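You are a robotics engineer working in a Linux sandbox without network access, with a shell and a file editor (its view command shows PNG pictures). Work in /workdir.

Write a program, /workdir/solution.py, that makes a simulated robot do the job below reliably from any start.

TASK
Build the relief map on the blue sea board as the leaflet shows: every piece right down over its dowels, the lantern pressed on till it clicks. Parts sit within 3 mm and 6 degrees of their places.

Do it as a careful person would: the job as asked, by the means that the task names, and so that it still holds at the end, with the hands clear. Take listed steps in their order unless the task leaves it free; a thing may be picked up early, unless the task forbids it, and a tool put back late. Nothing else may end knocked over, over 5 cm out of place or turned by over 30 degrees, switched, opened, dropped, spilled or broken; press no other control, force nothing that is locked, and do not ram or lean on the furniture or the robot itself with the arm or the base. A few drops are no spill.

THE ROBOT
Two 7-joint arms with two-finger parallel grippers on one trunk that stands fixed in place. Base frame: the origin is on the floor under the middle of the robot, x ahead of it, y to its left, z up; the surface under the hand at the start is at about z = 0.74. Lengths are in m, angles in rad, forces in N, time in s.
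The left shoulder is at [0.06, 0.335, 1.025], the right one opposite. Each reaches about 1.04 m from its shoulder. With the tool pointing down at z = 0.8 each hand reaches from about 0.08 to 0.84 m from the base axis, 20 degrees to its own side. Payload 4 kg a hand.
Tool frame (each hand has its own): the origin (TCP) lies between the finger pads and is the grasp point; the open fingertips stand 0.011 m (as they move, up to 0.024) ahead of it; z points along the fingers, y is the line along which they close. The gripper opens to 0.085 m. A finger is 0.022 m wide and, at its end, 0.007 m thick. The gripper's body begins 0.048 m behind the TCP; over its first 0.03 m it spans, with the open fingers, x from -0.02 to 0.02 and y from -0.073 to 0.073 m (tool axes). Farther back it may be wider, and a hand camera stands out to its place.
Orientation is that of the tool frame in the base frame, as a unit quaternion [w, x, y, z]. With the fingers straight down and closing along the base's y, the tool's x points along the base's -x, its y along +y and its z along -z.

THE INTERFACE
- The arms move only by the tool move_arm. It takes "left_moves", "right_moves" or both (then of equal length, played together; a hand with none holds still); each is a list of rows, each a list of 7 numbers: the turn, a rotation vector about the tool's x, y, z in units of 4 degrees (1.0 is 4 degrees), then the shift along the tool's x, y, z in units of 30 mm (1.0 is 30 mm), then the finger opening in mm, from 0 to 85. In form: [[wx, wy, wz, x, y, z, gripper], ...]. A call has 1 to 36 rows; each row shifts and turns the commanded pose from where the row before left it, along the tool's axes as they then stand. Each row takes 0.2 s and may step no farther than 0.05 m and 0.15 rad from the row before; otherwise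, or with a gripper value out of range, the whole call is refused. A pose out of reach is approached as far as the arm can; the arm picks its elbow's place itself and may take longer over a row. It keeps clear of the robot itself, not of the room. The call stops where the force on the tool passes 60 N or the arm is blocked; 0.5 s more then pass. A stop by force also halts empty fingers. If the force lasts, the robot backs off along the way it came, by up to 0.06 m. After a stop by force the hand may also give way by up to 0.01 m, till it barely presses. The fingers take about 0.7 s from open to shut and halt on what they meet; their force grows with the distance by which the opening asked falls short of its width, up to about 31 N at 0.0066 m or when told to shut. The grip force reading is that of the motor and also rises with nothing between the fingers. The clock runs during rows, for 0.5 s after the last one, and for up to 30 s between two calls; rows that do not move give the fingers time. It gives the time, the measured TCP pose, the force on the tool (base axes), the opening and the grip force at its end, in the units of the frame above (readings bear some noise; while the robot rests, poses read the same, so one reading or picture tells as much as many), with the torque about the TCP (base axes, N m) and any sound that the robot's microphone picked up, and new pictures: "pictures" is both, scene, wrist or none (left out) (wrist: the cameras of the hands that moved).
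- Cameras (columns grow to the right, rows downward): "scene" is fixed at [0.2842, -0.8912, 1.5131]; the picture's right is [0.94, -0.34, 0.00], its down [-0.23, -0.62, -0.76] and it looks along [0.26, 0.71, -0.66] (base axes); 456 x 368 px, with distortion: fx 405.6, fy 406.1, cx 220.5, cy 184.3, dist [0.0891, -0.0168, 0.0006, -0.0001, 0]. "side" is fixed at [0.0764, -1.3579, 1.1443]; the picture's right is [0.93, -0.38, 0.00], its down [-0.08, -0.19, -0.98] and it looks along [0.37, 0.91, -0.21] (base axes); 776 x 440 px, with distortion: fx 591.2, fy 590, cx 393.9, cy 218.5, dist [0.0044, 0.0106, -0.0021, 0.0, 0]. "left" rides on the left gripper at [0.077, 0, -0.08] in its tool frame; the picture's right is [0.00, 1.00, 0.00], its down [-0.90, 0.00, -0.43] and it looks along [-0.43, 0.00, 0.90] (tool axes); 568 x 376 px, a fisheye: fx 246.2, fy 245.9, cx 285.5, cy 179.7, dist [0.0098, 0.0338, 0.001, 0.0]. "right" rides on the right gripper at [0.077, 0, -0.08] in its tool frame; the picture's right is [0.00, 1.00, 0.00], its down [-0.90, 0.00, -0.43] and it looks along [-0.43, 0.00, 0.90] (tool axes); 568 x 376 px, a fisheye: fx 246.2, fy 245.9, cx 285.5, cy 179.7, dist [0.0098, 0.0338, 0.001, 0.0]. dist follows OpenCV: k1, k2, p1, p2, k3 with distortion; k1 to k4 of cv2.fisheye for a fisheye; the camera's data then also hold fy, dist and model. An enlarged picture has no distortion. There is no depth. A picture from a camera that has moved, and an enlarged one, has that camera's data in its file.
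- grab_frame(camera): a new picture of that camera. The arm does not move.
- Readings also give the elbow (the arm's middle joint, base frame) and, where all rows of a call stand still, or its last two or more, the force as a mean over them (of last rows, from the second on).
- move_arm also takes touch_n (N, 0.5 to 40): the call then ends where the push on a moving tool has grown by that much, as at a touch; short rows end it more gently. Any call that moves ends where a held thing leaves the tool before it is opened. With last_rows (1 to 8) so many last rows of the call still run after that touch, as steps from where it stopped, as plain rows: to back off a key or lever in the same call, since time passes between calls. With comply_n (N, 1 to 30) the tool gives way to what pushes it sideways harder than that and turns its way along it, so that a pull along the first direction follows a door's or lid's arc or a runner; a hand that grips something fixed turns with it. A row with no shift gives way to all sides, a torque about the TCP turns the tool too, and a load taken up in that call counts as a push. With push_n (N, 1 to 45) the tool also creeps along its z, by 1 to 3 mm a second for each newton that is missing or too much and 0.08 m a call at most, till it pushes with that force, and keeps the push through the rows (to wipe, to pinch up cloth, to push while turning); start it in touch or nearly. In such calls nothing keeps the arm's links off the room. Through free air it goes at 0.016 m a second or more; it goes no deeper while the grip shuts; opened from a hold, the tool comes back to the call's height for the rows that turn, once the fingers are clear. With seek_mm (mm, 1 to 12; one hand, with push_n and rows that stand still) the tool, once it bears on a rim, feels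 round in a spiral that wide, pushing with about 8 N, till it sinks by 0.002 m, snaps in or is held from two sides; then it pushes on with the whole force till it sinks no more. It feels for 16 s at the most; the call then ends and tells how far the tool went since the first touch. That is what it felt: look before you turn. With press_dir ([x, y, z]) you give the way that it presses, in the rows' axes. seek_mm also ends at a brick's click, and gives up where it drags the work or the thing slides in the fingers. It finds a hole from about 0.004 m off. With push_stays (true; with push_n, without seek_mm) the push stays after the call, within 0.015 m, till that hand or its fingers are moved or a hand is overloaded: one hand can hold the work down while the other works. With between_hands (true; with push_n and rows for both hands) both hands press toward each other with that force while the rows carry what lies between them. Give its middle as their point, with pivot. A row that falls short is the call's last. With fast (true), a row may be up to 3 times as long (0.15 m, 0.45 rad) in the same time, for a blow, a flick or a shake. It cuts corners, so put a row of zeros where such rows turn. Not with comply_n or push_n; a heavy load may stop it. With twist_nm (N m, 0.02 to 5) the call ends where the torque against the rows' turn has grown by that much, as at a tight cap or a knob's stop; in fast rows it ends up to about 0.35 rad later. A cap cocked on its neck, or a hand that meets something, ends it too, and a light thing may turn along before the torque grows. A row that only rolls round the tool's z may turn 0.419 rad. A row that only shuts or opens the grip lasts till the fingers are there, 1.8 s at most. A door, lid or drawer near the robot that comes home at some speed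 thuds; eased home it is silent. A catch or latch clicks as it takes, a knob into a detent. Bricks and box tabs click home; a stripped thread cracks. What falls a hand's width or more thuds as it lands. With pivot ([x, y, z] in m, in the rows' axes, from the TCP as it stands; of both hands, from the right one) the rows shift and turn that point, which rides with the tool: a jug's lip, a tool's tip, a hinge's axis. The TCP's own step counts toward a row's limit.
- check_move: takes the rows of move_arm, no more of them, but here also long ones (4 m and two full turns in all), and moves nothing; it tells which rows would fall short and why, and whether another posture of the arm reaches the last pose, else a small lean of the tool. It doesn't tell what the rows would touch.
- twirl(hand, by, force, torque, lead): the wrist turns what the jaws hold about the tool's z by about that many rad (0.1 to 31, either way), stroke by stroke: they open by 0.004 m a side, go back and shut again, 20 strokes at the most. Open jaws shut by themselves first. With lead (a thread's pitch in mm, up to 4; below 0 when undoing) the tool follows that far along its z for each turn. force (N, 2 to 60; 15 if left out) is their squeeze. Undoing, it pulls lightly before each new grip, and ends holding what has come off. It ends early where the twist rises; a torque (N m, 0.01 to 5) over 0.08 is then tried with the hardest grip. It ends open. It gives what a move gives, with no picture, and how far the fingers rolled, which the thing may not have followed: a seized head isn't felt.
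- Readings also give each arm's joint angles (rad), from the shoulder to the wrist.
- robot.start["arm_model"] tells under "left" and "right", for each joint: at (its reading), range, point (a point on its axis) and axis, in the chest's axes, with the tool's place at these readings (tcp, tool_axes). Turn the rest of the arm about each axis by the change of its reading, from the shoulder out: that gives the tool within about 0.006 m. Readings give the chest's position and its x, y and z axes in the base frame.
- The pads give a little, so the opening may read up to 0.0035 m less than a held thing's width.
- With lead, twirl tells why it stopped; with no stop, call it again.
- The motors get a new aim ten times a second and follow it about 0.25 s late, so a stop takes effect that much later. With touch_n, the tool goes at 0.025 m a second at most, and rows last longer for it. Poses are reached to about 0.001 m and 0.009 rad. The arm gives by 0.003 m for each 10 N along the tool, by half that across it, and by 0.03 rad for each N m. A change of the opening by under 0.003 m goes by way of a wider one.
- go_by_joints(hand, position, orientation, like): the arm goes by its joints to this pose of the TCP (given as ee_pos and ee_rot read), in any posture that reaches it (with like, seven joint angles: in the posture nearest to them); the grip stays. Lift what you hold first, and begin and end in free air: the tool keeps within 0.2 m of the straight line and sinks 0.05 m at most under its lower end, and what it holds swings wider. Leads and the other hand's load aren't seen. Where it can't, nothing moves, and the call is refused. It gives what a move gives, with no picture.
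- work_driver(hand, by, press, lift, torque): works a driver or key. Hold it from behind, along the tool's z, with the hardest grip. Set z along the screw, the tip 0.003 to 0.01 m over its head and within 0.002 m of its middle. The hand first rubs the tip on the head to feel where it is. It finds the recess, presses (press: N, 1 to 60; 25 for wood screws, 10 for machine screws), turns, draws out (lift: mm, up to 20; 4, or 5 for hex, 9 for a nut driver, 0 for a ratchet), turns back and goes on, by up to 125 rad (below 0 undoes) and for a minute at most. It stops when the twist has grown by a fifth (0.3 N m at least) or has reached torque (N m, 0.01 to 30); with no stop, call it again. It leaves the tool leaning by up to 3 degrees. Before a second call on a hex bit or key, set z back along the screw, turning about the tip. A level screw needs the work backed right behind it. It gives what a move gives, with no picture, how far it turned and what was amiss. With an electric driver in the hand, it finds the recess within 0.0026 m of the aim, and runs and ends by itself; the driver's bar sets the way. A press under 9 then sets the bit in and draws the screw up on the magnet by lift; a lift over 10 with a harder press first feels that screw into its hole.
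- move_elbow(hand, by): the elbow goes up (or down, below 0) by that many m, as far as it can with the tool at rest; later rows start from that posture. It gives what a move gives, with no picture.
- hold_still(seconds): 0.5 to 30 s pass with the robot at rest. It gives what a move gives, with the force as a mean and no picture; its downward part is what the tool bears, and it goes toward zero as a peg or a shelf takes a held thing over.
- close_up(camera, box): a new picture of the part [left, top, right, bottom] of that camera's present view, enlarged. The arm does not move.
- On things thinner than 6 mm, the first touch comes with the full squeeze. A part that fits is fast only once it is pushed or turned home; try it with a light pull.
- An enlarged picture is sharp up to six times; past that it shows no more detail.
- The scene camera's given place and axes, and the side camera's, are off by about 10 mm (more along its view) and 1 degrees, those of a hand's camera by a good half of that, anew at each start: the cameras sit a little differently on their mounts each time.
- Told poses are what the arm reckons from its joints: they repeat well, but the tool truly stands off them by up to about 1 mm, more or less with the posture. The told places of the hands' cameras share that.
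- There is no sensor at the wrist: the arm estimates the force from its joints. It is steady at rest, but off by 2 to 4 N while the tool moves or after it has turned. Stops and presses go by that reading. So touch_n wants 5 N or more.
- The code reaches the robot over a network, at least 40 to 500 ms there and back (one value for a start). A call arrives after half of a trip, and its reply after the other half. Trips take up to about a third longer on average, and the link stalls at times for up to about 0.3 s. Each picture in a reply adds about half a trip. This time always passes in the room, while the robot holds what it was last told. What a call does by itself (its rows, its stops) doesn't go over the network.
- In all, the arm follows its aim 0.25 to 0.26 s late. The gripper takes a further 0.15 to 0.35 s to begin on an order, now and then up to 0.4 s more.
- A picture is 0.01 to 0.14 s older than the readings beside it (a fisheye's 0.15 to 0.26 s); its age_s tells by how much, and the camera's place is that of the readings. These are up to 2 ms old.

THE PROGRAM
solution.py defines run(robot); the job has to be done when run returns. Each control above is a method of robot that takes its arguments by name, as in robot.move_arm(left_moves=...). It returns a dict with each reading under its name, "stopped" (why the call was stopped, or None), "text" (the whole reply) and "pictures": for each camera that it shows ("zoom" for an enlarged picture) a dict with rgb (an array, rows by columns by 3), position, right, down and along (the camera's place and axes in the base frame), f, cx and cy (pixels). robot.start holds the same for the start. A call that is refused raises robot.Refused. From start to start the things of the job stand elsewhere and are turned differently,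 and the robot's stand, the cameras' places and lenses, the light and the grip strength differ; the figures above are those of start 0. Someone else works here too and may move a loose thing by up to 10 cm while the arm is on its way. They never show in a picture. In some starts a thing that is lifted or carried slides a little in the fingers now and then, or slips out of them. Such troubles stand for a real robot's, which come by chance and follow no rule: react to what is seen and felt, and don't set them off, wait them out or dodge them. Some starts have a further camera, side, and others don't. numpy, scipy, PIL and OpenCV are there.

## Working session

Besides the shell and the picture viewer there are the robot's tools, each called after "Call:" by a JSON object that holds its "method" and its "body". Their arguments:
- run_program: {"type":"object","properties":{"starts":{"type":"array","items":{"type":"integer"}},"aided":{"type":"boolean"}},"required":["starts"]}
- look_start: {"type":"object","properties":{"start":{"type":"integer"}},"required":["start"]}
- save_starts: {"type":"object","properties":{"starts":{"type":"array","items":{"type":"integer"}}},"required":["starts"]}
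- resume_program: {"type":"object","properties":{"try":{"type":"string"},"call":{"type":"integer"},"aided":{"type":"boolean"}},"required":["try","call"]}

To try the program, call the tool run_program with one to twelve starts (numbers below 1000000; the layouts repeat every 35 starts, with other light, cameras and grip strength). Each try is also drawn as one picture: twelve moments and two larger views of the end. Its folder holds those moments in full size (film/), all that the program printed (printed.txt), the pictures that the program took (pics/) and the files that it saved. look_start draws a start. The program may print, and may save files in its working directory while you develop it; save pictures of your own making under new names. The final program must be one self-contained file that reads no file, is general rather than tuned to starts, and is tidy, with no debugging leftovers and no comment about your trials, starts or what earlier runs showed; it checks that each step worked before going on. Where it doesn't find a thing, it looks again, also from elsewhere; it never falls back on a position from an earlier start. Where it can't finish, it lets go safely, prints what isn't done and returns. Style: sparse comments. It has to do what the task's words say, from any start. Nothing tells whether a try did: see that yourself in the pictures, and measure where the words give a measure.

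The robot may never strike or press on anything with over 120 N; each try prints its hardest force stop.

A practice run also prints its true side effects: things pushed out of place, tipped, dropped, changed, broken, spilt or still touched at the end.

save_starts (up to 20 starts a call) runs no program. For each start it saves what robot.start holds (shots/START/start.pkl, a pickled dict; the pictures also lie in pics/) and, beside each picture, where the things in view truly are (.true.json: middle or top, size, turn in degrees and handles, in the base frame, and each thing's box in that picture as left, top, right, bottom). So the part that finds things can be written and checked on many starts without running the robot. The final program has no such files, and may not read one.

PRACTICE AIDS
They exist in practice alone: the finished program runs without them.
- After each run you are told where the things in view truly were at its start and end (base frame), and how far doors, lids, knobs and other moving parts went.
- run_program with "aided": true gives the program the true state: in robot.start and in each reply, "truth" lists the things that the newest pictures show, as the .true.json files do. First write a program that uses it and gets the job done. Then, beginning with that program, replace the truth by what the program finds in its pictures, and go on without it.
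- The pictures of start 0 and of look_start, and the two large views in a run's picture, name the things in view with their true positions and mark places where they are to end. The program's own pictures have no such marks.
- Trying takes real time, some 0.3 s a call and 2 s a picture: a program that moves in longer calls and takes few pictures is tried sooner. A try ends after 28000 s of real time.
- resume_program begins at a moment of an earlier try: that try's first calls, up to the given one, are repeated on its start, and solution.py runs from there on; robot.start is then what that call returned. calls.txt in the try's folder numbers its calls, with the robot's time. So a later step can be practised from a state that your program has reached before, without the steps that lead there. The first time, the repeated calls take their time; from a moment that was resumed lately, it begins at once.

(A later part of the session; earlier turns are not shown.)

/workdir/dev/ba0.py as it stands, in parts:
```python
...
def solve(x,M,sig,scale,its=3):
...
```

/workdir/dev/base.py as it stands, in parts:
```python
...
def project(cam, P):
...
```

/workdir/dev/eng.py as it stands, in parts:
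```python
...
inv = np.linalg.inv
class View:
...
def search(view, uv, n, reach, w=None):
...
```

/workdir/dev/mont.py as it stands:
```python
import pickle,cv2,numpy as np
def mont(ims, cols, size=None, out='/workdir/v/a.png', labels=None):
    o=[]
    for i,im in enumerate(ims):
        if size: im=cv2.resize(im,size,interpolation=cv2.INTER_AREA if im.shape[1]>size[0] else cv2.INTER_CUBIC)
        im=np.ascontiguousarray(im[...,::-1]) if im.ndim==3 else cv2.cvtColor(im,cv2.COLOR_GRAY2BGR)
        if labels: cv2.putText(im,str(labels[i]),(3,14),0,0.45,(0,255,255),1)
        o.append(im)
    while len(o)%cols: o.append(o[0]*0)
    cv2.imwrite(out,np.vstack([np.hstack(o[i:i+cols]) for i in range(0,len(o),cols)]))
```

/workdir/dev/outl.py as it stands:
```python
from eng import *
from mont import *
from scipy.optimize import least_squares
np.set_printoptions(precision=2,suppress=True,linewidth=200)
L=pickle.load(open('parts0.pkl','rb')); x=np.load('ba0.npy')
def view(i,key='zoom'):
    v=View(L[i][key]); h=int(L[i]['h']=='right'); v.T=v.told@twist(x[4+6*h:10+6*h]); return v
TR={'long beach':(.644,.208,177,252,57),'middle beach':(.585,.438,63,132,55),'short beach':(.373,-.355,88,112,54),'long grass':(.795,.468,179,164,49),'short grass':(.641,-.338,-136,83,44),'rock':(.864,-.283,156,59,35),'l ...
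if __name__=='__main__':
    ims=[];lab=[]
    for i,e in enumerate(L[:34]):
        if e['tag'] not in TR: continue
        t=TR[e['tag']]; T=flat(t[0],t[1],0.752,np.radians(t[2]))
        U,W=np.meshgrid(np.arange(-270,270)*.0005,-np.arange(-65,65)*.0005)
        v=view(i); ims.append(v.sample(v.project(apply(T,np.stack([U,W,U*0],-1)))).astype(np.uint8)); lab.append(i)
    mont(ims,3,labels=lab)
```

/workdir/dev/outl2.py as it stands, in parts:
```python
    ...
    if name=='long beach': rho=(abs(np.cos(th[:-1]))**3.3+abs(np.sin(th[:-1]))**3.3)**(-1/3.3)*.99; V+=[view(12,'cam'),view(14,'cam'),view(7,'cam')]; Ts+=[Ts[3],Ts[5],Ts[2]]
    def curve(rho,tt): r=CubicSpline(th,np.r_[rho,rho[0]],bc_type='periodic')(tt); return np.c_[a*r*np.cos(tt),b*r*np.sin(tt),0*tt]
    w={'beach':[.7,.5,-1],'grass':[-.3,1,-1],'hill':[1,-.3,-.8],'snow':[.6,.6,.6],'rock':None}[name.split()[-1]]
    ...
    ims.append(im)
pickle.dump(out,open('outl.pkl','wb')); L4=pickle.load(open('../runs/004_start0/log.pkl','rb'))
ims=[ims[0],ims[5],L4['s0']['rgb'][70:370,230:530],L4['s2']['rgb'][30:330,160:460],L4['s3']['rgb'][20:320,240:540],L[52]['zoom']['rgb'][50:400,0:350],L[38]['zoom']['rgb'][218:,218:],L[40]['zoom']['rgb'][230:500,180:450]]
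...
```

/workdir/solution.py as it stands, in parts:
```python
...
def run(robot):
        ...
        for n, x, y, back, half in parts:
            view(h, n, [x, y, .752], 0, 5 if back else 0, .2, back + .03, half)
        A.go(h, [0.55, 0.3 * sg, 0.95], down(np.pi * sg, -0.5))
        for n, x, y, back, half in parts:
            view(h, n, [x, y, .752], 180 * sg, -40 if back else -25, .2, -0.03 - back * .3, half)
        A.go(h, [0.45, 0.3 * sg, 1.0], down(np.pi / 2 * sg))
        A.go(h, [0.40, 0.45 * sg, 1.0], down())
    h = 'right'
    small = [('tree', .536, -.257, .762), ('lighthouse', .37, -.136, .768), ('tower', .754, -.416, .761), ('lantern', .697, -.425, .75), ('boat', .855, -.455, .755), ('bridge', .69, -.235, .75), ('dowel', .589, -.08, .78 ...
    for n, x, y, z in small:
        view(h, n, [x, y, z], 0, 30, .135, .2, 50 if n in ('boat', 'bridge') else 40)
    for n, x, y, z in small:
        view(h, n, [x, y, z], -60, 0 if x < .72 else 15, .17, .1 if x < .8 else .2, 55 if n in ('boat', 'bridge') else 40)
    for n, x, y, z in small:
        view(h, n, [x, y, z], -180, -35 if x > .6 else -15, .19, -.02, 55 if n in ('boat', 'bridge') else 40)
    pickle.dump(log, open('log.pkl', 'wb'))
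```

View /workdir/v/a.png

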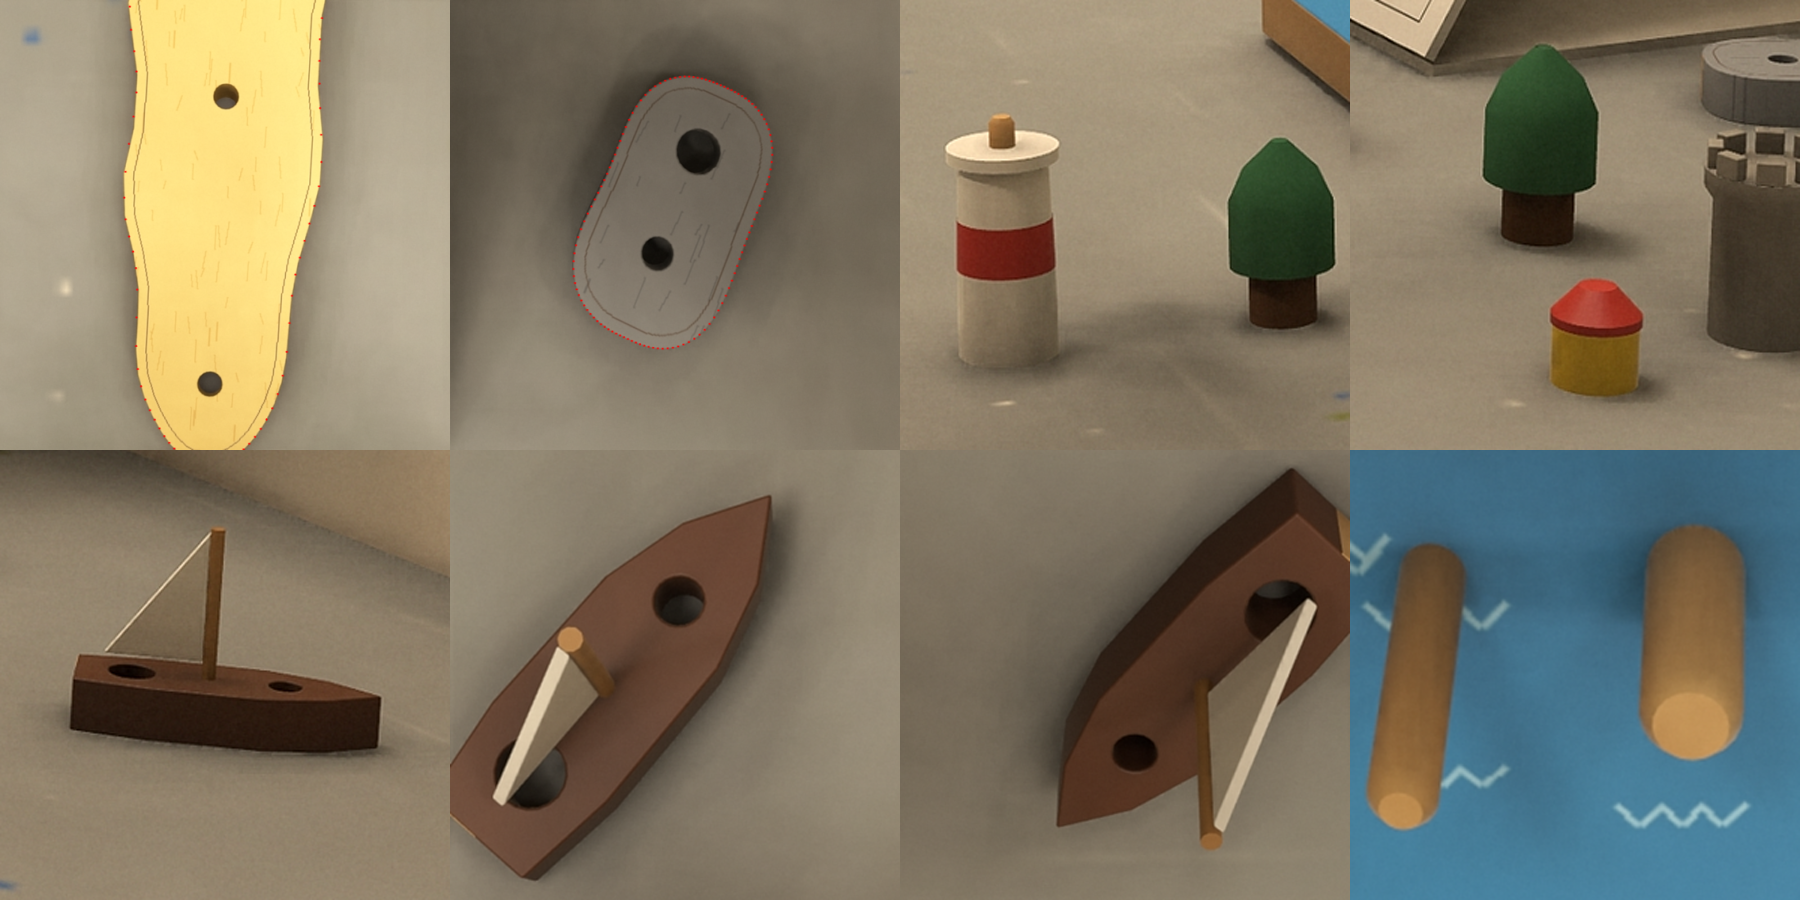

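```bash
mkdir -p /workdir/dev/src; cd /workdir/dev; cat > src/a_head.py <<'E'
"""Builds the relief map of the leaflet on the sea board with the two hand cameras."""
import itertools
from dataclasses import dataclass

import cv2
import numpy as np
from numpy.linalg import inv, norm
from scipy.interpolate import CubicSpline
from scipy.spatial.transform import Rotation

MM = 0.001
DEG = np.pi / 180
UP = np.array([0.0, 0.0, 1.0])
HANDS = ("left", "right")
SIDE = {"left": 1, "right": -1}


class Setback(Exception):
    """A step did not work out and may be tried again."""


# ---------------------------------------------------------------- poses

def frame(origin=(0, 0, 0), axes=np.eye(3)):
    pose = np.eye(4)
    pose[:3, :3], pose[:3, 3] = axes, origin
    return pose


def twist(x):
    return frame(x[:3], Rotation.from_rotvec(x[3:6]).as_matrix())


def untwist(pose):
    return np.r_[pose[:3, 3], Rotation.from_matrix(pose[:3, :3]).as_rotvec()]


def level(origin, yaw=0.0):
    return twist(np.r_[origin, 0, 0, yaw])


def shifted(pose, shift):
    return frame(shift) @ pose


def apply(pose, points):
    return points @ pose[:3, :3].T + pose[:3, 3]


def yaw_of(pose):
    return np.arctan2(pose[1, 0], pose[0, 0])


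def tilt_of(pose):
    return np.arccos(np.clip(pose[2, 2], -1, 1))


def wrap(angle):
    return (angle + np.pi) % (2 * np.pi) - np.pi


def unit(v):
    return v / (norm(v, axis=-1, keepdims=True) + 1e-12)


def grid(*axes):
    return np.stack(np.meshgrid(*axes, indexing="ij"), -1).reshape(-1, len(axes))


def spread(low, high, step):
    return np.linspace(low, high, int(np.ceil((high - low) / step - 1e-9)) + 1)
E
cat > src/b_solids.py <<'E'


# ---------------------------------------------------------------- solids
# A solid's edges(eye) gives points, tangents, outward directions and which of them show as edges.

def circle(angles):
    return np.stack([np.cos(angles), np.sin(angles), 0 * angles], -1)


def stack(groups):
    return tuple(np.concatenate(column) for column in zip(*groups))


class Lathe:
    """A turned solid. The profile lists (radius, height) in mm from the foot up; lines are rims that show as creases."""

    def __init__(self, profile, at=(0, 0), lines=(), skip=()):
        self.r, self.z = np.array(profile, float).T * MM
        self.at = np.r_[at, 0] * MM
        self.lines, self.skip = list(lines), list(skip)
        self.low = self.at + [-self.r.max(), -self.r.max(), self.z[0]]
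        self.high = self.at + [self.r.max(), self.r.max(), self.z[-1]]

    def contains(self, points):
        q = points - self.at
        return np.hypot(q[..., 0], q[..., 1]) < np.interp(q[..., 2], self.z, self.r, left=0, right=0)

    def skin(self):
        heights = np.unique(np.r_[self.z, spread(self.z[0], self.z[-1], 5 * MM)])
        rings = np.interp(heights, self.z, self.r)[:, None, None] * circle(np.arange(12) * np.pi / 6)
        return (rings + heights[:, None, None] * UP).reshape(-1, 3) + self.at

    def edges(self, eye):
        eye = eye - self.at
        away, toward = np.hypot(*eye[:2]) + 1e-9, np.arctan2(eye[1], eye[0])
        r, z = np.r_[0, self.r, 0], np.r_[self.z[0], self.z, self.z[-1]]
        dr, dz = np.diff(r), np.diff(z)
        bias = dz * r[:-1] + dr * (eye[2] - z[:-1])
        groups = []
        for k in range(len(self.r)):
            angles = spread(0, 2 * np.pi, 0.26 if self.r[k] > 5 * MM else 0.45)[:-1]
            below, above = (dz[j] * away * np.cos(angles) > bias[j] for j in (k, k + 1))
            shows = (below | above) if k in self.lines else (below != above)
            out = circle(toward + angles)
            groups.append((self.r[k] * out + self.z[k] * UP, np.cross(UP, out), out, shows & (k not in self.skip)))
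        for k in np.flatnonzero(dz > 2.2 * MM):
            cosine = bias[k] / (dz[k] * away)
            count = int(dz[k] / (2.2 * MM) + 0.01)
            along = (np.arange(count)[:, None] + 0.5) / count
            for side in (-1, 1):
                out = circle(np.full(count, toward + side * np.arccos(np.clip(cosine, -1, 1))))
                step = dr[k] * out + dz[k] * UP
                groups.append((r[k] * out + z[k] * UP + along * step, unit(step), out, np.full(count, abs(cosine) < 0.95)))
        points, *rest = stack(groups)
        return (points + self.at, *rest)


class Slab:
    """A plate with an anticlockwise outline and holes (x, diameter) on its x axis, in mm, set in place by pose."""

    def __init__(self, outline, bottom, top, holes=(), pose=np.eye(4), marks=(), foot=True):
        self.outline = np.array(outline, float) * MM
        self.bottom, self.top, self.pose, self.foot = bottom * MM, top * MM, pose, foot
        self.holes = np.array(holes, float).reshape(-1, 2) * [MM, MM / 2]
        ring = np.roll(self.outline, -self.outline[:, 0].argmin(), 0)
        turn = ring[:, 0].argmax()
        self.lower, self.upper = ring[:turn + 1].T, np.r_[ring[turn:], ring[:1]][::-1].T
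        self.rim = self.sample(self.outline)
        self.prints = [self.sample(np.array(mark) * MM) for mark in marks]
        for x, radius in self.holes:
            out = circle(np.arange(20) * np.pi / 10)
            self.prints.append(([x, 0, 0] + radius * out, np.cross(out, UP)))
        self.low, self.high = self.skin().min(0), self.skin().max(0)

    @staticmethod
    def sample(outline):
        ring = np.c_[np.r_[outline, outline[:1]], np.zeros(len(outline) + 1)]
        length = np.r_[0, np.cumsum(norm(np.diff(ring, axis=0), axis=1))]
        stations = spread(0, length[-1], np.clip(length[-1] / 150, 2.5 * MM, 6 * MM))[:-1] + 1.1 * MM
        points, ahead = (np.stack([np.interp(stations + d, length, c) for c in ring.T], 1) for d in (0, 1e-5))
        return points, unit(ahead - points)

    def span(self, x):
        return np.interp(x, *self.lower, left=0, right=0), np.interp(x, *self.upper, left=0, right=0)

    def contains(self, points):
        q = apply(inv(self.pose), points)
        low, high = self.span(q[..., 0])
        return (q[..., 1] > low) & (q[..., 1] < high) & (q[..., 2] > self.bottom) & (q[..., 2] < self.top)

    def skin(self):
        inner = grid(*(spread(a, b, 8 * MM) for a, b in zip(self.outline.min(0), self.outline.max(0))), [self.top])
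        low, high = self.span(inner[:, 0])
        rims = [self.rim[0] + z * UP for z in (self.bottom, self.top)]
        return apply(self.pose, np.concatenate(rims + [inner[(inner[:, 1] > low) & (inner[:, 1] < high)]]))

    def edges(self, eye):
        eye = apply(inv(self.pose), eye)
        near, far = (self.top, self.bottom) if eye[2] > self.bottom else (self.bottom, self.top)
        groups = [(p + near * UP, t, np.cross(t, UP), np.ones(len(p), bool)) for p, t in [self.rim] + self.prints]
        points, tangents = self.rim[0] + far * UP, self.rim[1]
        out = np.cross(tangents, UP)
        groups.append((points, tangents, out, ((unit(eye - points) * out).sum(1) > 0.15) & self.foot))
        points, tangents, out, shows = stack(groups)
        return apply(self.pose, points), tangents @ self.pose[:3, :3].T, out @ self.pose[:3, :3].T, shows


class Body:
    """Solids that move as one. Those listed as hiding only block the view."""

    def __init__(self, solids, hiding=()):
        self.solids, self.bulk = list(solids), list(solids) + list(hiding)
        self.skin = np.concatenate([s.skin() for s in self.bulk])
        self.low, self.high = self.skin.min(0), self.skin.max(0)
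        self.middle = (self.low + self.high) / 2
        self.radius = norm(self.skin - self.middle, axis=1).max()

    def contains(self, points):
        inside = np.zeros(points.shape[:-1], bool)
        within = ((points > self.low) & (points < self.high)).all(-1)
        q = points[within]
        hit = np.zeros(len(q), bool)
        for s in self.bulk:
            near = ((q > s.low) & (q < s.high)).all(-1)
            if near.any():
                hit[near] |= s.contains(q[near])
        inside[within] = hit
        return inside

    def edges(self, eye):
        return stack([s.edges(eye) for s in self.solids])


def box(x, y, z):
    return Slab([(x[0], y[0]), (x[1], y[0]), (x[1], y[1]), (x[0], y[1])], *z)


def mirrored(half):
    return list(half) + [(x, -y) for x, y in half[::-1] if y]


def shore(length, width, radii):
    """The outline whose radii, in percent of an ellipse's, are given at even steps round it."""
    radii = np.array(radii.split(), float) / 100
    curve = CubicSpline(np.linspace(0, 2 * np.pi, len(radii) + 1), np.r_[radii, radii[0]], bc_type="periodic")
    angles = np.linspace(0, 2 * np.pi, 240, endpoint=False)
    return curve(angles)[:, None] * circle(angles)[:, :2] * [length / 2, width / 2]


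UPRIGHT = twist([0, 0, 0, np.pi / 2, 0, 0])
E
cat > prof.py <<'E'
from outl import view, L, search, gauss_newton
from mont import *
exec(open('src/a_head.py').read()); exec(open('src/b_solids.py').read())
np.set_printoptions(precision=2,suppress=True,linewidth=200)
def tree(p): return Body([Lathe([(p[0],0),(p[0],p[1]),(p[2],p[1]),(p[3],p[4]),(p[5],p[6]),(p[7],p[8])],lines=[2])])
def light(p): return Body([Lathe([(p[0],0),(p[0]+(p[1]-p[0])*p[2]/p[4],p[2]),(p[0]+(p[1]-p[0])*p[3]/p[4],p[3]),(p[1],p[4]),(p[5],p[4]),(p[5],p[6]),(p[7],p[6]),(p[7],p[8]-1),(p[7]-1,p[8])],lines=[1,2,5])])
def lantern(p): return Body([Lathe([(p[0],0),(p[0],p[1]),(p[2],p[1]),(p[2],p[3]),(p[4],p[5])],lines=[2,3,4])])
def tower(p):
    return Body([Lathe([(p[0],0),(p[1],p[2]),(p[3],p[4]),(p[3],p[5])],skip=[])]+[Slab([(p[6],-p[8]),(p[7],-p[8]),(p[7],p[8]),(p[6],p[8])],p[5],p[9],pose=level([0,0,0],k*np.pi/4),foot=False) for k in range(8)])
def boat(p):
    return Body([Slab(mirrored([(p[0],-p[1]),(p[2],-p[3]),(p[4],-p[5]),(p[6],-p[7]),(p[8],0)]),0,p[9],[(-16,10),(16,7)]),Lathe([(p[10],p[9]),(p[10],p[11])],at=(p[12],0),skip=[0]),Slab([(p[13],p[14]),(p[12]-1,p[14]),(p[12]-1,p[15])],-p[16],p[16],pose=UPRIGHT,foot=False)])
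def bridge(p):
    t=np.linspace(0,np.pi,13); arch=np.c_[p[3]*np.cos(t),p[2]+p[6]+(p[4]-p[2]-p[6])*np.sin(t)]
    return Body([Slab(mirrored([(-p[0],-p[1]+2),(-p[0]+2,-p[1]),(p[0]-2,-p[1]),(p[0],-p[1]+2)]),0,p[2],[(-43,7),(43,7)])]+[Slab(arch,a,b,pose=UPRIGHT,foot=False) for a,b in((p[5],p[1]),(-p[1],-p[5]))])
J={'tree':(tree,[8,12,12.5,12,26,8.5,35,2,44],(.536,-.257,0)),'lighthouse':(light,[11.5,10.5,21,33,47,13,50,3,57],(.37,-.136,0)),'lantern':(lantern,[9,12,9.6,14,3.5,21],None),'tower':(tower,[12,11.5,31,13.3,33,37,10.3,13.3,2.8,42],(.754,-.416,np.radians(-34))),'boat':(boat,[-28,7.5,-10,10,10,10,24,6.5,36,12,1.5,44,0,-22,15,43,.6],None),'bridge':(bridge,[55,10,10,33,22,7,0],(.69,-.235,np.radians(-31)))}
def back(v,uv,z):
    c=v.pic; d=v.T[:3,:3]@np.array([(uv[0]-c['cx'])/c['f'],(uv[1]-c['cy'])/c['f'],1]); return v.T[:3,3]+d*(z-v.T[2,3])/d[2]
ims=[]
for name,(mk,p,pos) in J.items():
    V=[view(i) for i,e in enumerate(L) if e['tag']==name]
    if name=='lantern': pos=(*back(V[2],(290,236),.761)[:2],0)
    if name=='boat':
        a=back(V[2],(63,302),.752); b=back(V[2],(178,167),.752); pos=(*((a+b)/2)[:2],np.arctan2(*(b-a)[1::-1])); print(pos,norm(a-b))
    nv=len(V); x=np.r_[pos,np.array(p,float)*MM,np.zeros(3*nv)]; x0=x.copy(); n=len(p)
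    def pose(x,k): return level(np.r_[x[:2],.7393]+x[3+n+3*k:6+n+3*k],x[2])
    for reach in (14,10,7,5,3,2,2):
        B=mk(x[3:3+n]/MM); M=[]; Jm=[]; R=[]
        for k,v in enumerate(V):
            T=pose(x,k); eye=apply(inv(T),v.T[:3,3]); P,t,o,ok=B.edges(eye)
            ray=unit(eye-P); ok&=~B.contains(P[:,None]+(o*.0003+[0,0,.0002])[:,None]+ray[:,None]*np.arange(.001,.06,.001)[:,None]).any(1)
            uv=v.project(apply(T,P)); tn=unit(v.project(apply(T,P+t*1e-4))-uv); nn=tn[:,::-1]*[-1,1]
            off,st=search(v,uv,nn,reach); ok&=(st>2.5)&(uv>4).all(1)&(uv<563).all(1)
            cols=[]
            for i in range(len(x)):
                y=x.copy(); y[i]+=1e-6
                P2=(mk(y[3:3+n]/MM) if 3<=i<3+n else B).edges(eye)[0]
                if len(P2)!=len(P):
                    y[i]-=2e-6; P2=2*P-mk(y[3:3+n]/MM).edges(eye)[0]; y[i]+=2e-6
                cols.append(((v.project(apply(pose(y,k),P2))-uv)*nn).sum(1)[ok]/1e-6)
            Jm.append(np.stack(cols,1)); R.append(off[ok]); M.append(uv[ok])
        Jm=np.concatenate(Jm); R=np.concatenate(R); sig=np.r_[.01,.01,.1,[1e-3 if reach<12 else 1e-5]*n,[3e-4]*(3*nv)]; d=np.zeros(len(x))
        for _ in range(6):
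            w=1/(1+((Jm@d-R)/(reach/5))**2)/.7**2; d=np.linalg.solve(Jm.T@(Jm*w[:,None])+np.diag(sig**-2.),Jm.T@(w*R)+(x0-x)/sig**2)
        x+=d
    print(name,x[:3].round(4).tolist(),x[3:3+n]/MM,np.median(abs(R)),np.percentile(abs(R),80))
    for k in (nv-3,nv-2,nv-1):
        im=V[k].pic['rgb'].copy()
        for q in M[k]: cv2.circle(im,tuple(int(a) for a in q*16),14,(0,255,255),-1,cv2.LINE_AA,4)
        c=M[k].mean(0).astype(int); h=int(np.ptp(M[k],axis=0).max()*.6); ims.append(im[max(0,c[1]-h):c[1]+h,max(0,c[0]-h):c[0]+h])
mont(ims,6,(310,310))
E
time python3 prof.py
```

```text
tree [0.5359, -0.2571, -0.0] [ 8.14 13.14 12.5  12.5  28.63  9.14 36.5   2.79 44.63] 0.1464996188879013 0.2848190546035767
lighthouse [0.37, -0.1362, -0.0] [11.61 10.94 20.63 32.96 46.88 13.01 49.9   3.02 56.36] 0.16053173691034317 0.43724087327718736
lantern [0.7051, -0.4266, 0.0] [ 9.04 12.87  9.48 14.9   4.   20.96] 0.10677875578403473 0.2778443515300752
tower [0.7543, -0.4155, -0.5987] [11.48 11.53 31.   13.5  33.51 37.08  9.86 12.93  2.95 41.78] 0.19755398482084274 0.5156849254854028
(np.float64(0.8672495543906265), np.float64(-0.42822213171084395), np.float64(-0.7221599525374786)) 0.031995801892054726
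boat [0.868, -0.4276, -0.7272] [-27.91   8.86 -11.72  10.85  11.98  10.38  24.76   6.97  35.78  11.89   1.38  43.05   0.2  -20.01  11.6   42.18  -1.39] 0.2850179225206375 0.8279263168573382
bridge [0.6898, -0.2349, -0.5376] [54.74  9.8  11.22 33.62 23.29  6.53  0.92] 0.33461495488882065 0.7217300295829773
real	0m5.344s
user	0m4.545s
sys	0m0.224s
```

View /workdir/v/a.png

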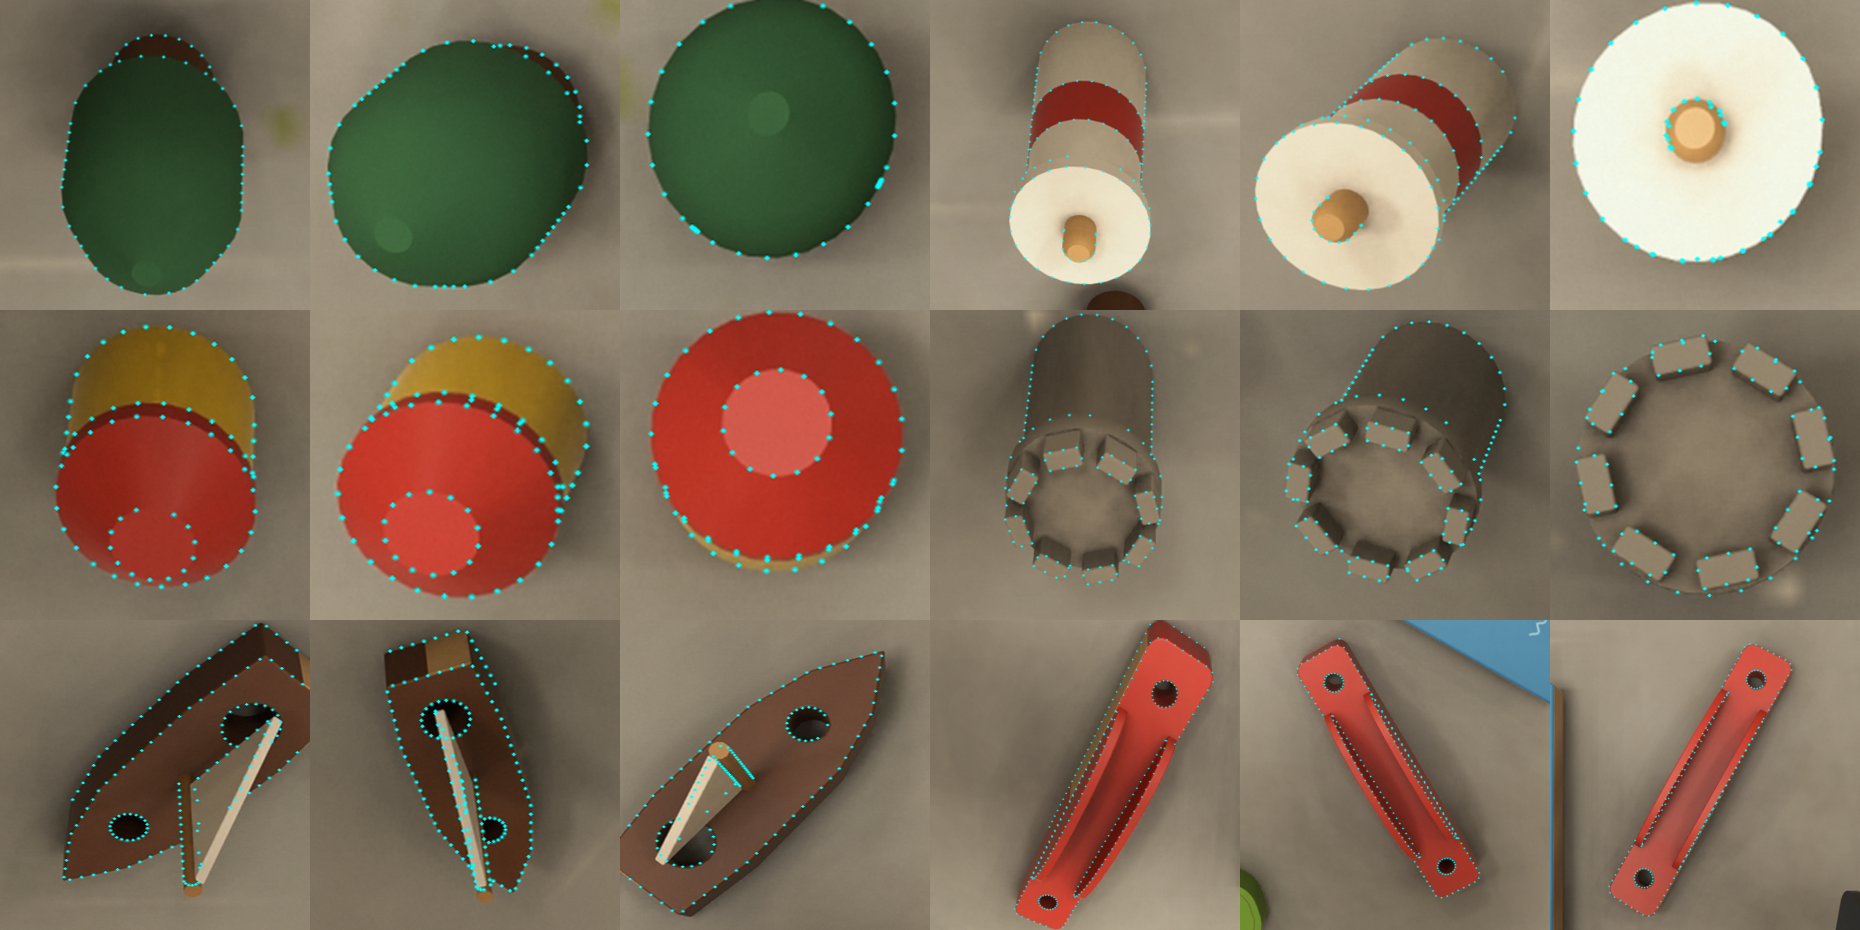

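```bash
cd /workdir/dev; cat > col.py <<'E'
import json,glob
from eng import *
from mont import *
import collections
np.set_printoptions(precision=2,suppress=True,linewidth=200)
S=collections.defaultdict(list); tabs=[]; tiles=[]
for s in range(35):
    d=pickle.load(open(f'../shots/{s}/start.pkl','rb'))
    for c in ('left','right'):
        v=View(d['pictures'][c]); im=v.img
        g=np.stack(np.meshgrid(np.linspace(.35,.85,30),v.T[1,3]+np.linspace(-.25,.25,30),[.74]),-1).reshape(1,-1,3)
        uv=v.project(g); ok=(uv[0,:,1]<215)&(uv[0,:,1]>5); px=v.sample(uv)[0][ok]
        px=px[(px[:,2]<px[:,0]*1.1)&(px[:,2]>px[:,0]*.6)]
        tab=np.median(px,0); tabs.append(tab)
        for t in json.load(open(f'../shots/{s}/pics/000_{c}.true.json'))['things']:
            n=t['name'].split()[-2 if 'layer' in t['name'] else -1]
            p=np.array(t['centre']); p[2]=t['foot_top_z'][1]-(0 if 'layer' in t['name'] else .008)
            a=np.radians(t['yaw'])
            uv=v.project(p[None]); 
            if not(60<uv[0,0]<500 and 10<uv[0,1]<215): continue
            q=p+np.array([[np.cos(a)*i-np.sin(a)*j,np.sin(a)*i+np.cos(a)*j,0] for i in np.linspace(-.25,.25,5)*t['size'][0] for j in np.linspace(-.2,.2,3)*t['size'][1]])
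            col=np.median(v.sample(v.project(q)[None])[0],0); l=np.log((col+4)/(tab+4)); S[n].append([l[0]-l[1],l[2]-l[1],l[1]])
tabs=np.array(tabs); print('table',tabs.min(0),tabs.max(0),np.log(tabs[:,0]/tabs[:,1]).round(2)[[0,-1]],np.percentile(np.log(tabs[:,0]/tabs[:,1]),[0,50,100]),np.percentile(np.log(tabs[:,2]/tabs[:,1]),[0,50,100]))
for n,v in S.items(): print(n,len(v),*np.percentile(v,[3,50,97],axis=0).T)
for s in (3,11,13,22,26,33,19,24):
    d=pickle.load(open(f'../shots/{s}/start.pkl','rb')); tiles.append(cv2.resize(d['pictures']['side']['rgb'],(620,352)))
tiles.append(pickle.load(open('../shots/0/start.pkl','rb'))['pictures']['side']['rgb'][0:176,220:530])
mont(tiles,3,(620,352))
E
python3 col.py
```

```text
table [107.62 102.    89.97] [213.69 198.21 178.81] [0.07 0.08] [0.01 0.09 0.14] [-0.23 -0.15 -0.09]
beach 120 [-0.07  0.02  0.09] [-0.48 -0.39 -0.27] [0.26 0.34 0.42]
grass 53 [-0.3  -0.28 -0.24] [-0.92 -0.8  -0.65] [-0.01  0.15  0.21]
snow 41 [-0.09 -0.06 -0.01] [0.01 0.05 0.1 ] [0.29 0.41 0.51]
tree 109 [-0.53 -0.48 -0.01] [-0.37 -0.34 -0.02] [-0.63 -0.44 -0.05]
lighthouse 22 [-0.06 -0.01  0.04] [-0.04 -0.    0.06] [0.04 0.34 0.46]
bridge 20 [0.7  0.85 1.15] [-0.16 -0.06 -0.01] [-1.32 -0.87 -0.69]
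hill 33 [0.29 0.34 0.37] [-0.51 -0.43 -0.33] [-0.45 -0.29 -0.19]
rock 23 [-0.02 -0.01  0.  ] [0.03 0.05 0.06] [-0.09  0.03  0.13]
tower 33 [0.   0.03 0.05] [-0.08 -0.04 -0.02] [-0.45 -0.13 -0.01]
```

View /workdir/v/a.png

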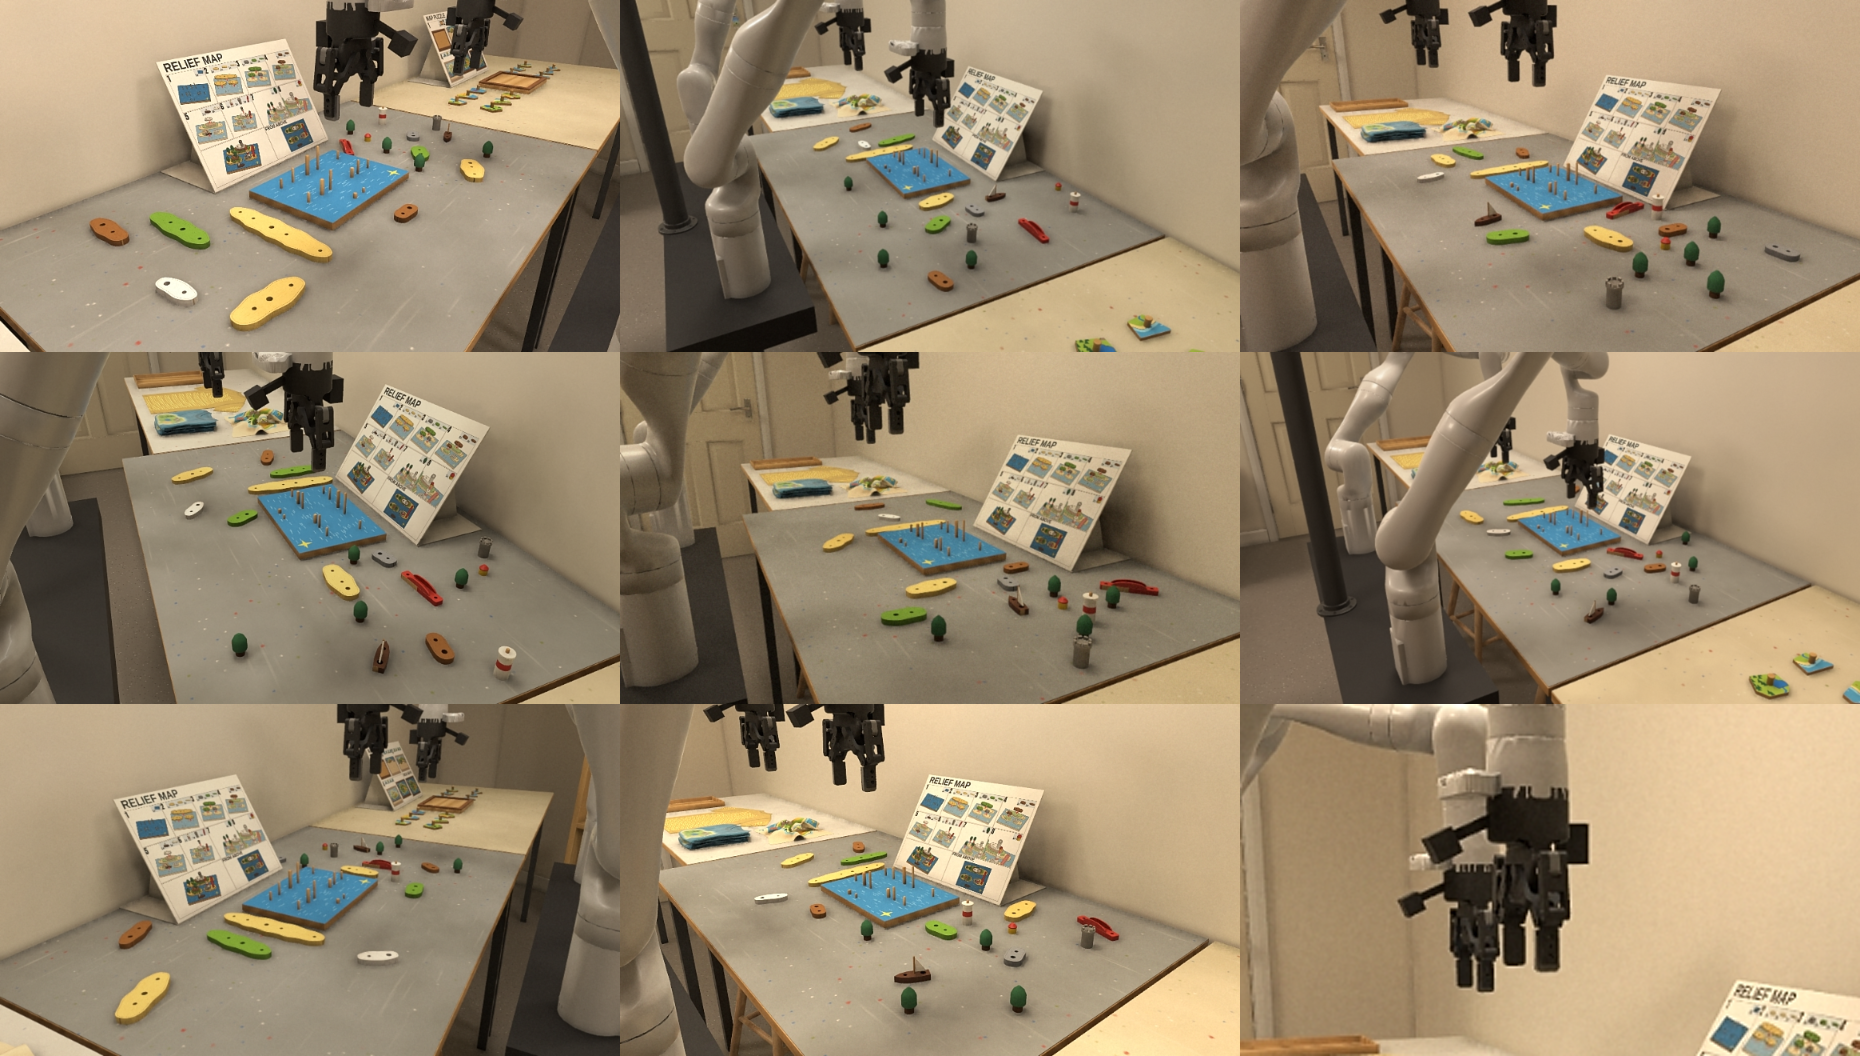

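```bash
cd /workdir/dev; cat > leaf.py <<'E'
from eng import *
from mont import *
import base
np.set_printoptions(precision=3,suppress=True,linewidth=200)
L=pickle.load(open('../runs/003_start0/log.pkl','rb')); x=np.load('ba0.npy')
def ray(pic,u,v,cal=None):
    V=View(pic); T=V.told@(twist(cal) if cal is not None else np.eye(4)); d=T[:3,:3]@np.array([(u-pic['cx'])/pic['f'],(v-pic['cy'])/pic['f'],1]); return T[:3,3],d
z=L['z1']['zoom']
o,d=ray(z,567-547,567-517,x[10:16]); print('bottom right',o+d*(.741-o[2])/d[2])
o,d=ray(z,567-300,567-62,x[10:16]); zs=L['zs']['zoom']
for u,v in ((192,35),(406,88)):
    o2,d2=ray(zs,u*776/568,v*443/568); a=np.linalg.solve(np.c_[d[[0,2]],-d2[[0,2]]],(o2-o)[[0,2]]); print('top',o2+d2*a[1])
tiles=[]
res=.004
X,Y=np.meshgrid(np.arange(1.2,.1,-res),np.arange(.9,-.9,-res),indexing='ij')
for s in (0,2,10,13,18,22,26,33):
    dd=pickle.load(open(f'../shots/{s}/start.pkl','rb')); im=np.zeros(X.shape+(3,),np.uint8)
    for c,m in (('left',Y>0),('right',Y<=0)):
        V=View(dd['pictures'][c]); im[m]=V.sample(V.project(np.stack([X,Y,X*0+.74],-1)))[m]
    im[::25,::3]=255; im[::3,::25]=255; tiles.append(im)
mont(tiles,4)
E
python3 leaf.py
```

```text
bottom right [ 0.79  -0.227  0.741]
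top [0.911 0.14  1.014]
top [ 0.905 -0.264  1.016]
```

View /workdir/v/a.png

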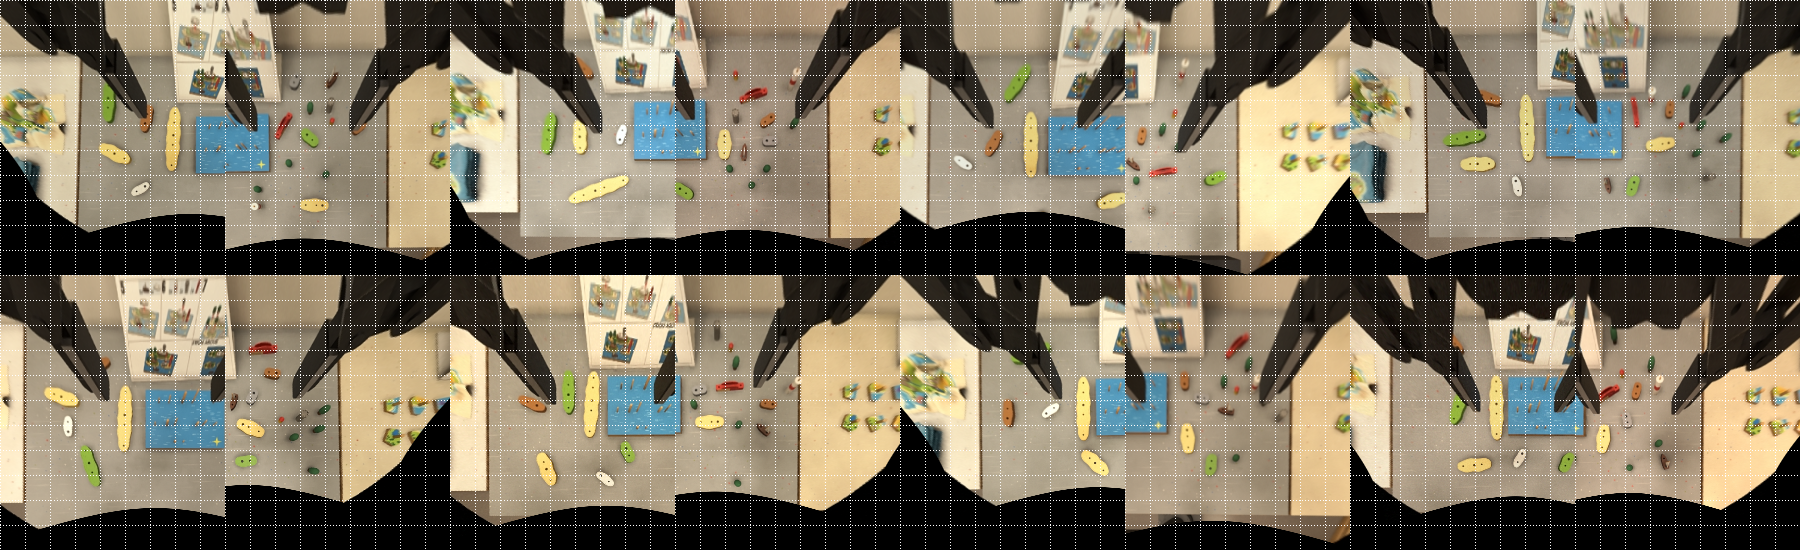

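```bash
cd /workdir/dev; cat > grip.py <<'E'
import pickle,textwrap
exec(open('src/a_head.py').read()); exec(open('src/b_solids.py').read())
O=pickle.load(open('outl.pkl','rb'))
for n,o in O.items():
    s=' '.join('%.1f'%(r*100) for r in o['rho']); P=shore(o['a']*2000,o['b']*2000,s)
    x,y=P.T; cr=x*np.roll(y,-1)-np.roll(x,-1)*y; cx=((x+np.roll(x,-1))*cr).sum()/(3*cr.sum())
    print(n,o['centre'],o['a']*2000,o['b']*2000,'area %.0f com %.1f'%(cr.sum()/2,cx)); 
    S=Slab(P,0,12); xs=np.arange(-40,40,.1); lo,hi=S.span(xs*MM); lo,hi=lo/MM,hi/MM
    out=[]
    for c in range(-12,13,3):
        al=np.radians(np.arange(-10,10.1,.25)); w=[]
        for a in al:
            f=lambda y:(np.cos(a)*y-np.sin(a)*(xs-c))[abs(np.cos(a)*(xs-c)+np.sin(a)*y)<=10]
            w.append(f(hi).max()-f(lo).min())
        w=np.array(w); i=40
        while 0<i<80 and min(w[i-1],w[i+1])<w[i]: i+=1 if w[i+1]<w[i-1] else -1
        k=min(w[min(i+8,80)],w[max(i-8,0)])-w[i]
        out.append('%d:%.1f/%.2f'%(c,np.degrees(al[i]),k))
    print('    ',' '.join(out))
E
python3 grip.py
```

```text
long beach 3 252.0 57.0 area 11384 com -0.9
     -12:-7.5/0.52 -9:-6.8/0.25 -6:-6.0/0.39 -3:-4.8/0.44 0:-3.2/0.39 3:-1.8/0.36 6:-0.2/0.27 9:1.0/0.12 12:2.2/0.03
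middle beach -70 132.0 55.0 area 5812 com 0.2
     -12:1.5/0.39 -9:-0.5/0.35 -6:-2.5/0.30 -3:-4.5/0.25 0:-6.2/0.20 3:-7.8/0.75 6:-7.3/0.30 9:-6.2/0.30 12:-4.8/0.33
short beach 72 112.0 54.0 area 4758 com 0.1
     -12:0.8/-0.00 -9:1.2/0.00 -6:1.2/0.00 -3:1.2/0.00 0:1.2/0.00 3:1.2/0.00 6:1.2/0.00 9:1.2/-0.01 12:1.2/-0.01
long grass 1 164.0 49.0 area 6351 com -0.6
     -12:2.2/0.02 -9:5.0/0.03 -6:5.8/0.05 -3:5.8/0.08 0:5.8/0.08 3:5.8/0.08 6:5.8/0.08 9:5.8/0.08 12:5.8/0.07
short grass -55.5 83.0 44.0 area 2994 com 0.2
     -12:3.2/0.30 -9:3.7/0.37 -6:4.2/0.26 -3:5.0/0.19 0:5.8/0.13 3:6.2/0.04 6:7.3/0.35 9:6.5/0.46 12:5.8/0.38
rock 53 59.0 35.0 area 1820 com 0.6
     -12:1.5/0.06 -9:0.8/0.26 -6:0.2/0.52 -3:0.0/0.52 0:-0.8/0.31 3:-1.2/0.15 6:-2.0/0.05 9:-2.0/0.05 12:-2.0/0.05
long hill 10 108.0 41.0 area 3546 com 0.3
     -12:-6.0/0.07 -9:-6.0/0.09 -6:-6.0/0.09 -3:-6.0/0.09 0:-6.0/0.09 3:-6.2/0.02 6:-1.5/-0.04 9:-1.2/-0.01 12:-0.8/0.03
short hill -55 64.0 34.0 area 1807 com -0.1
     -12:-1.5/0.18 -9:-2.2/0.23 -6:-2.8/0.26 -3:-3.2/0.25 0:-4.0/0.42 3:-4.5/0.52 6:-5.0/0.49 9:-5.0/0.38 12:-5.0/0.26
snow 9 78.0 34.0 area 2151 com -0.1
     -12:-1.5/0.09 -9:-3.5/0.11 -6:-4.5/0.16 -3:-5.2/0.22 0:-6.0/0.22 3:-6.5/0.19 6:-7.3/0.13 9:-7.8/0.10 12:-7.8/0.10
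```

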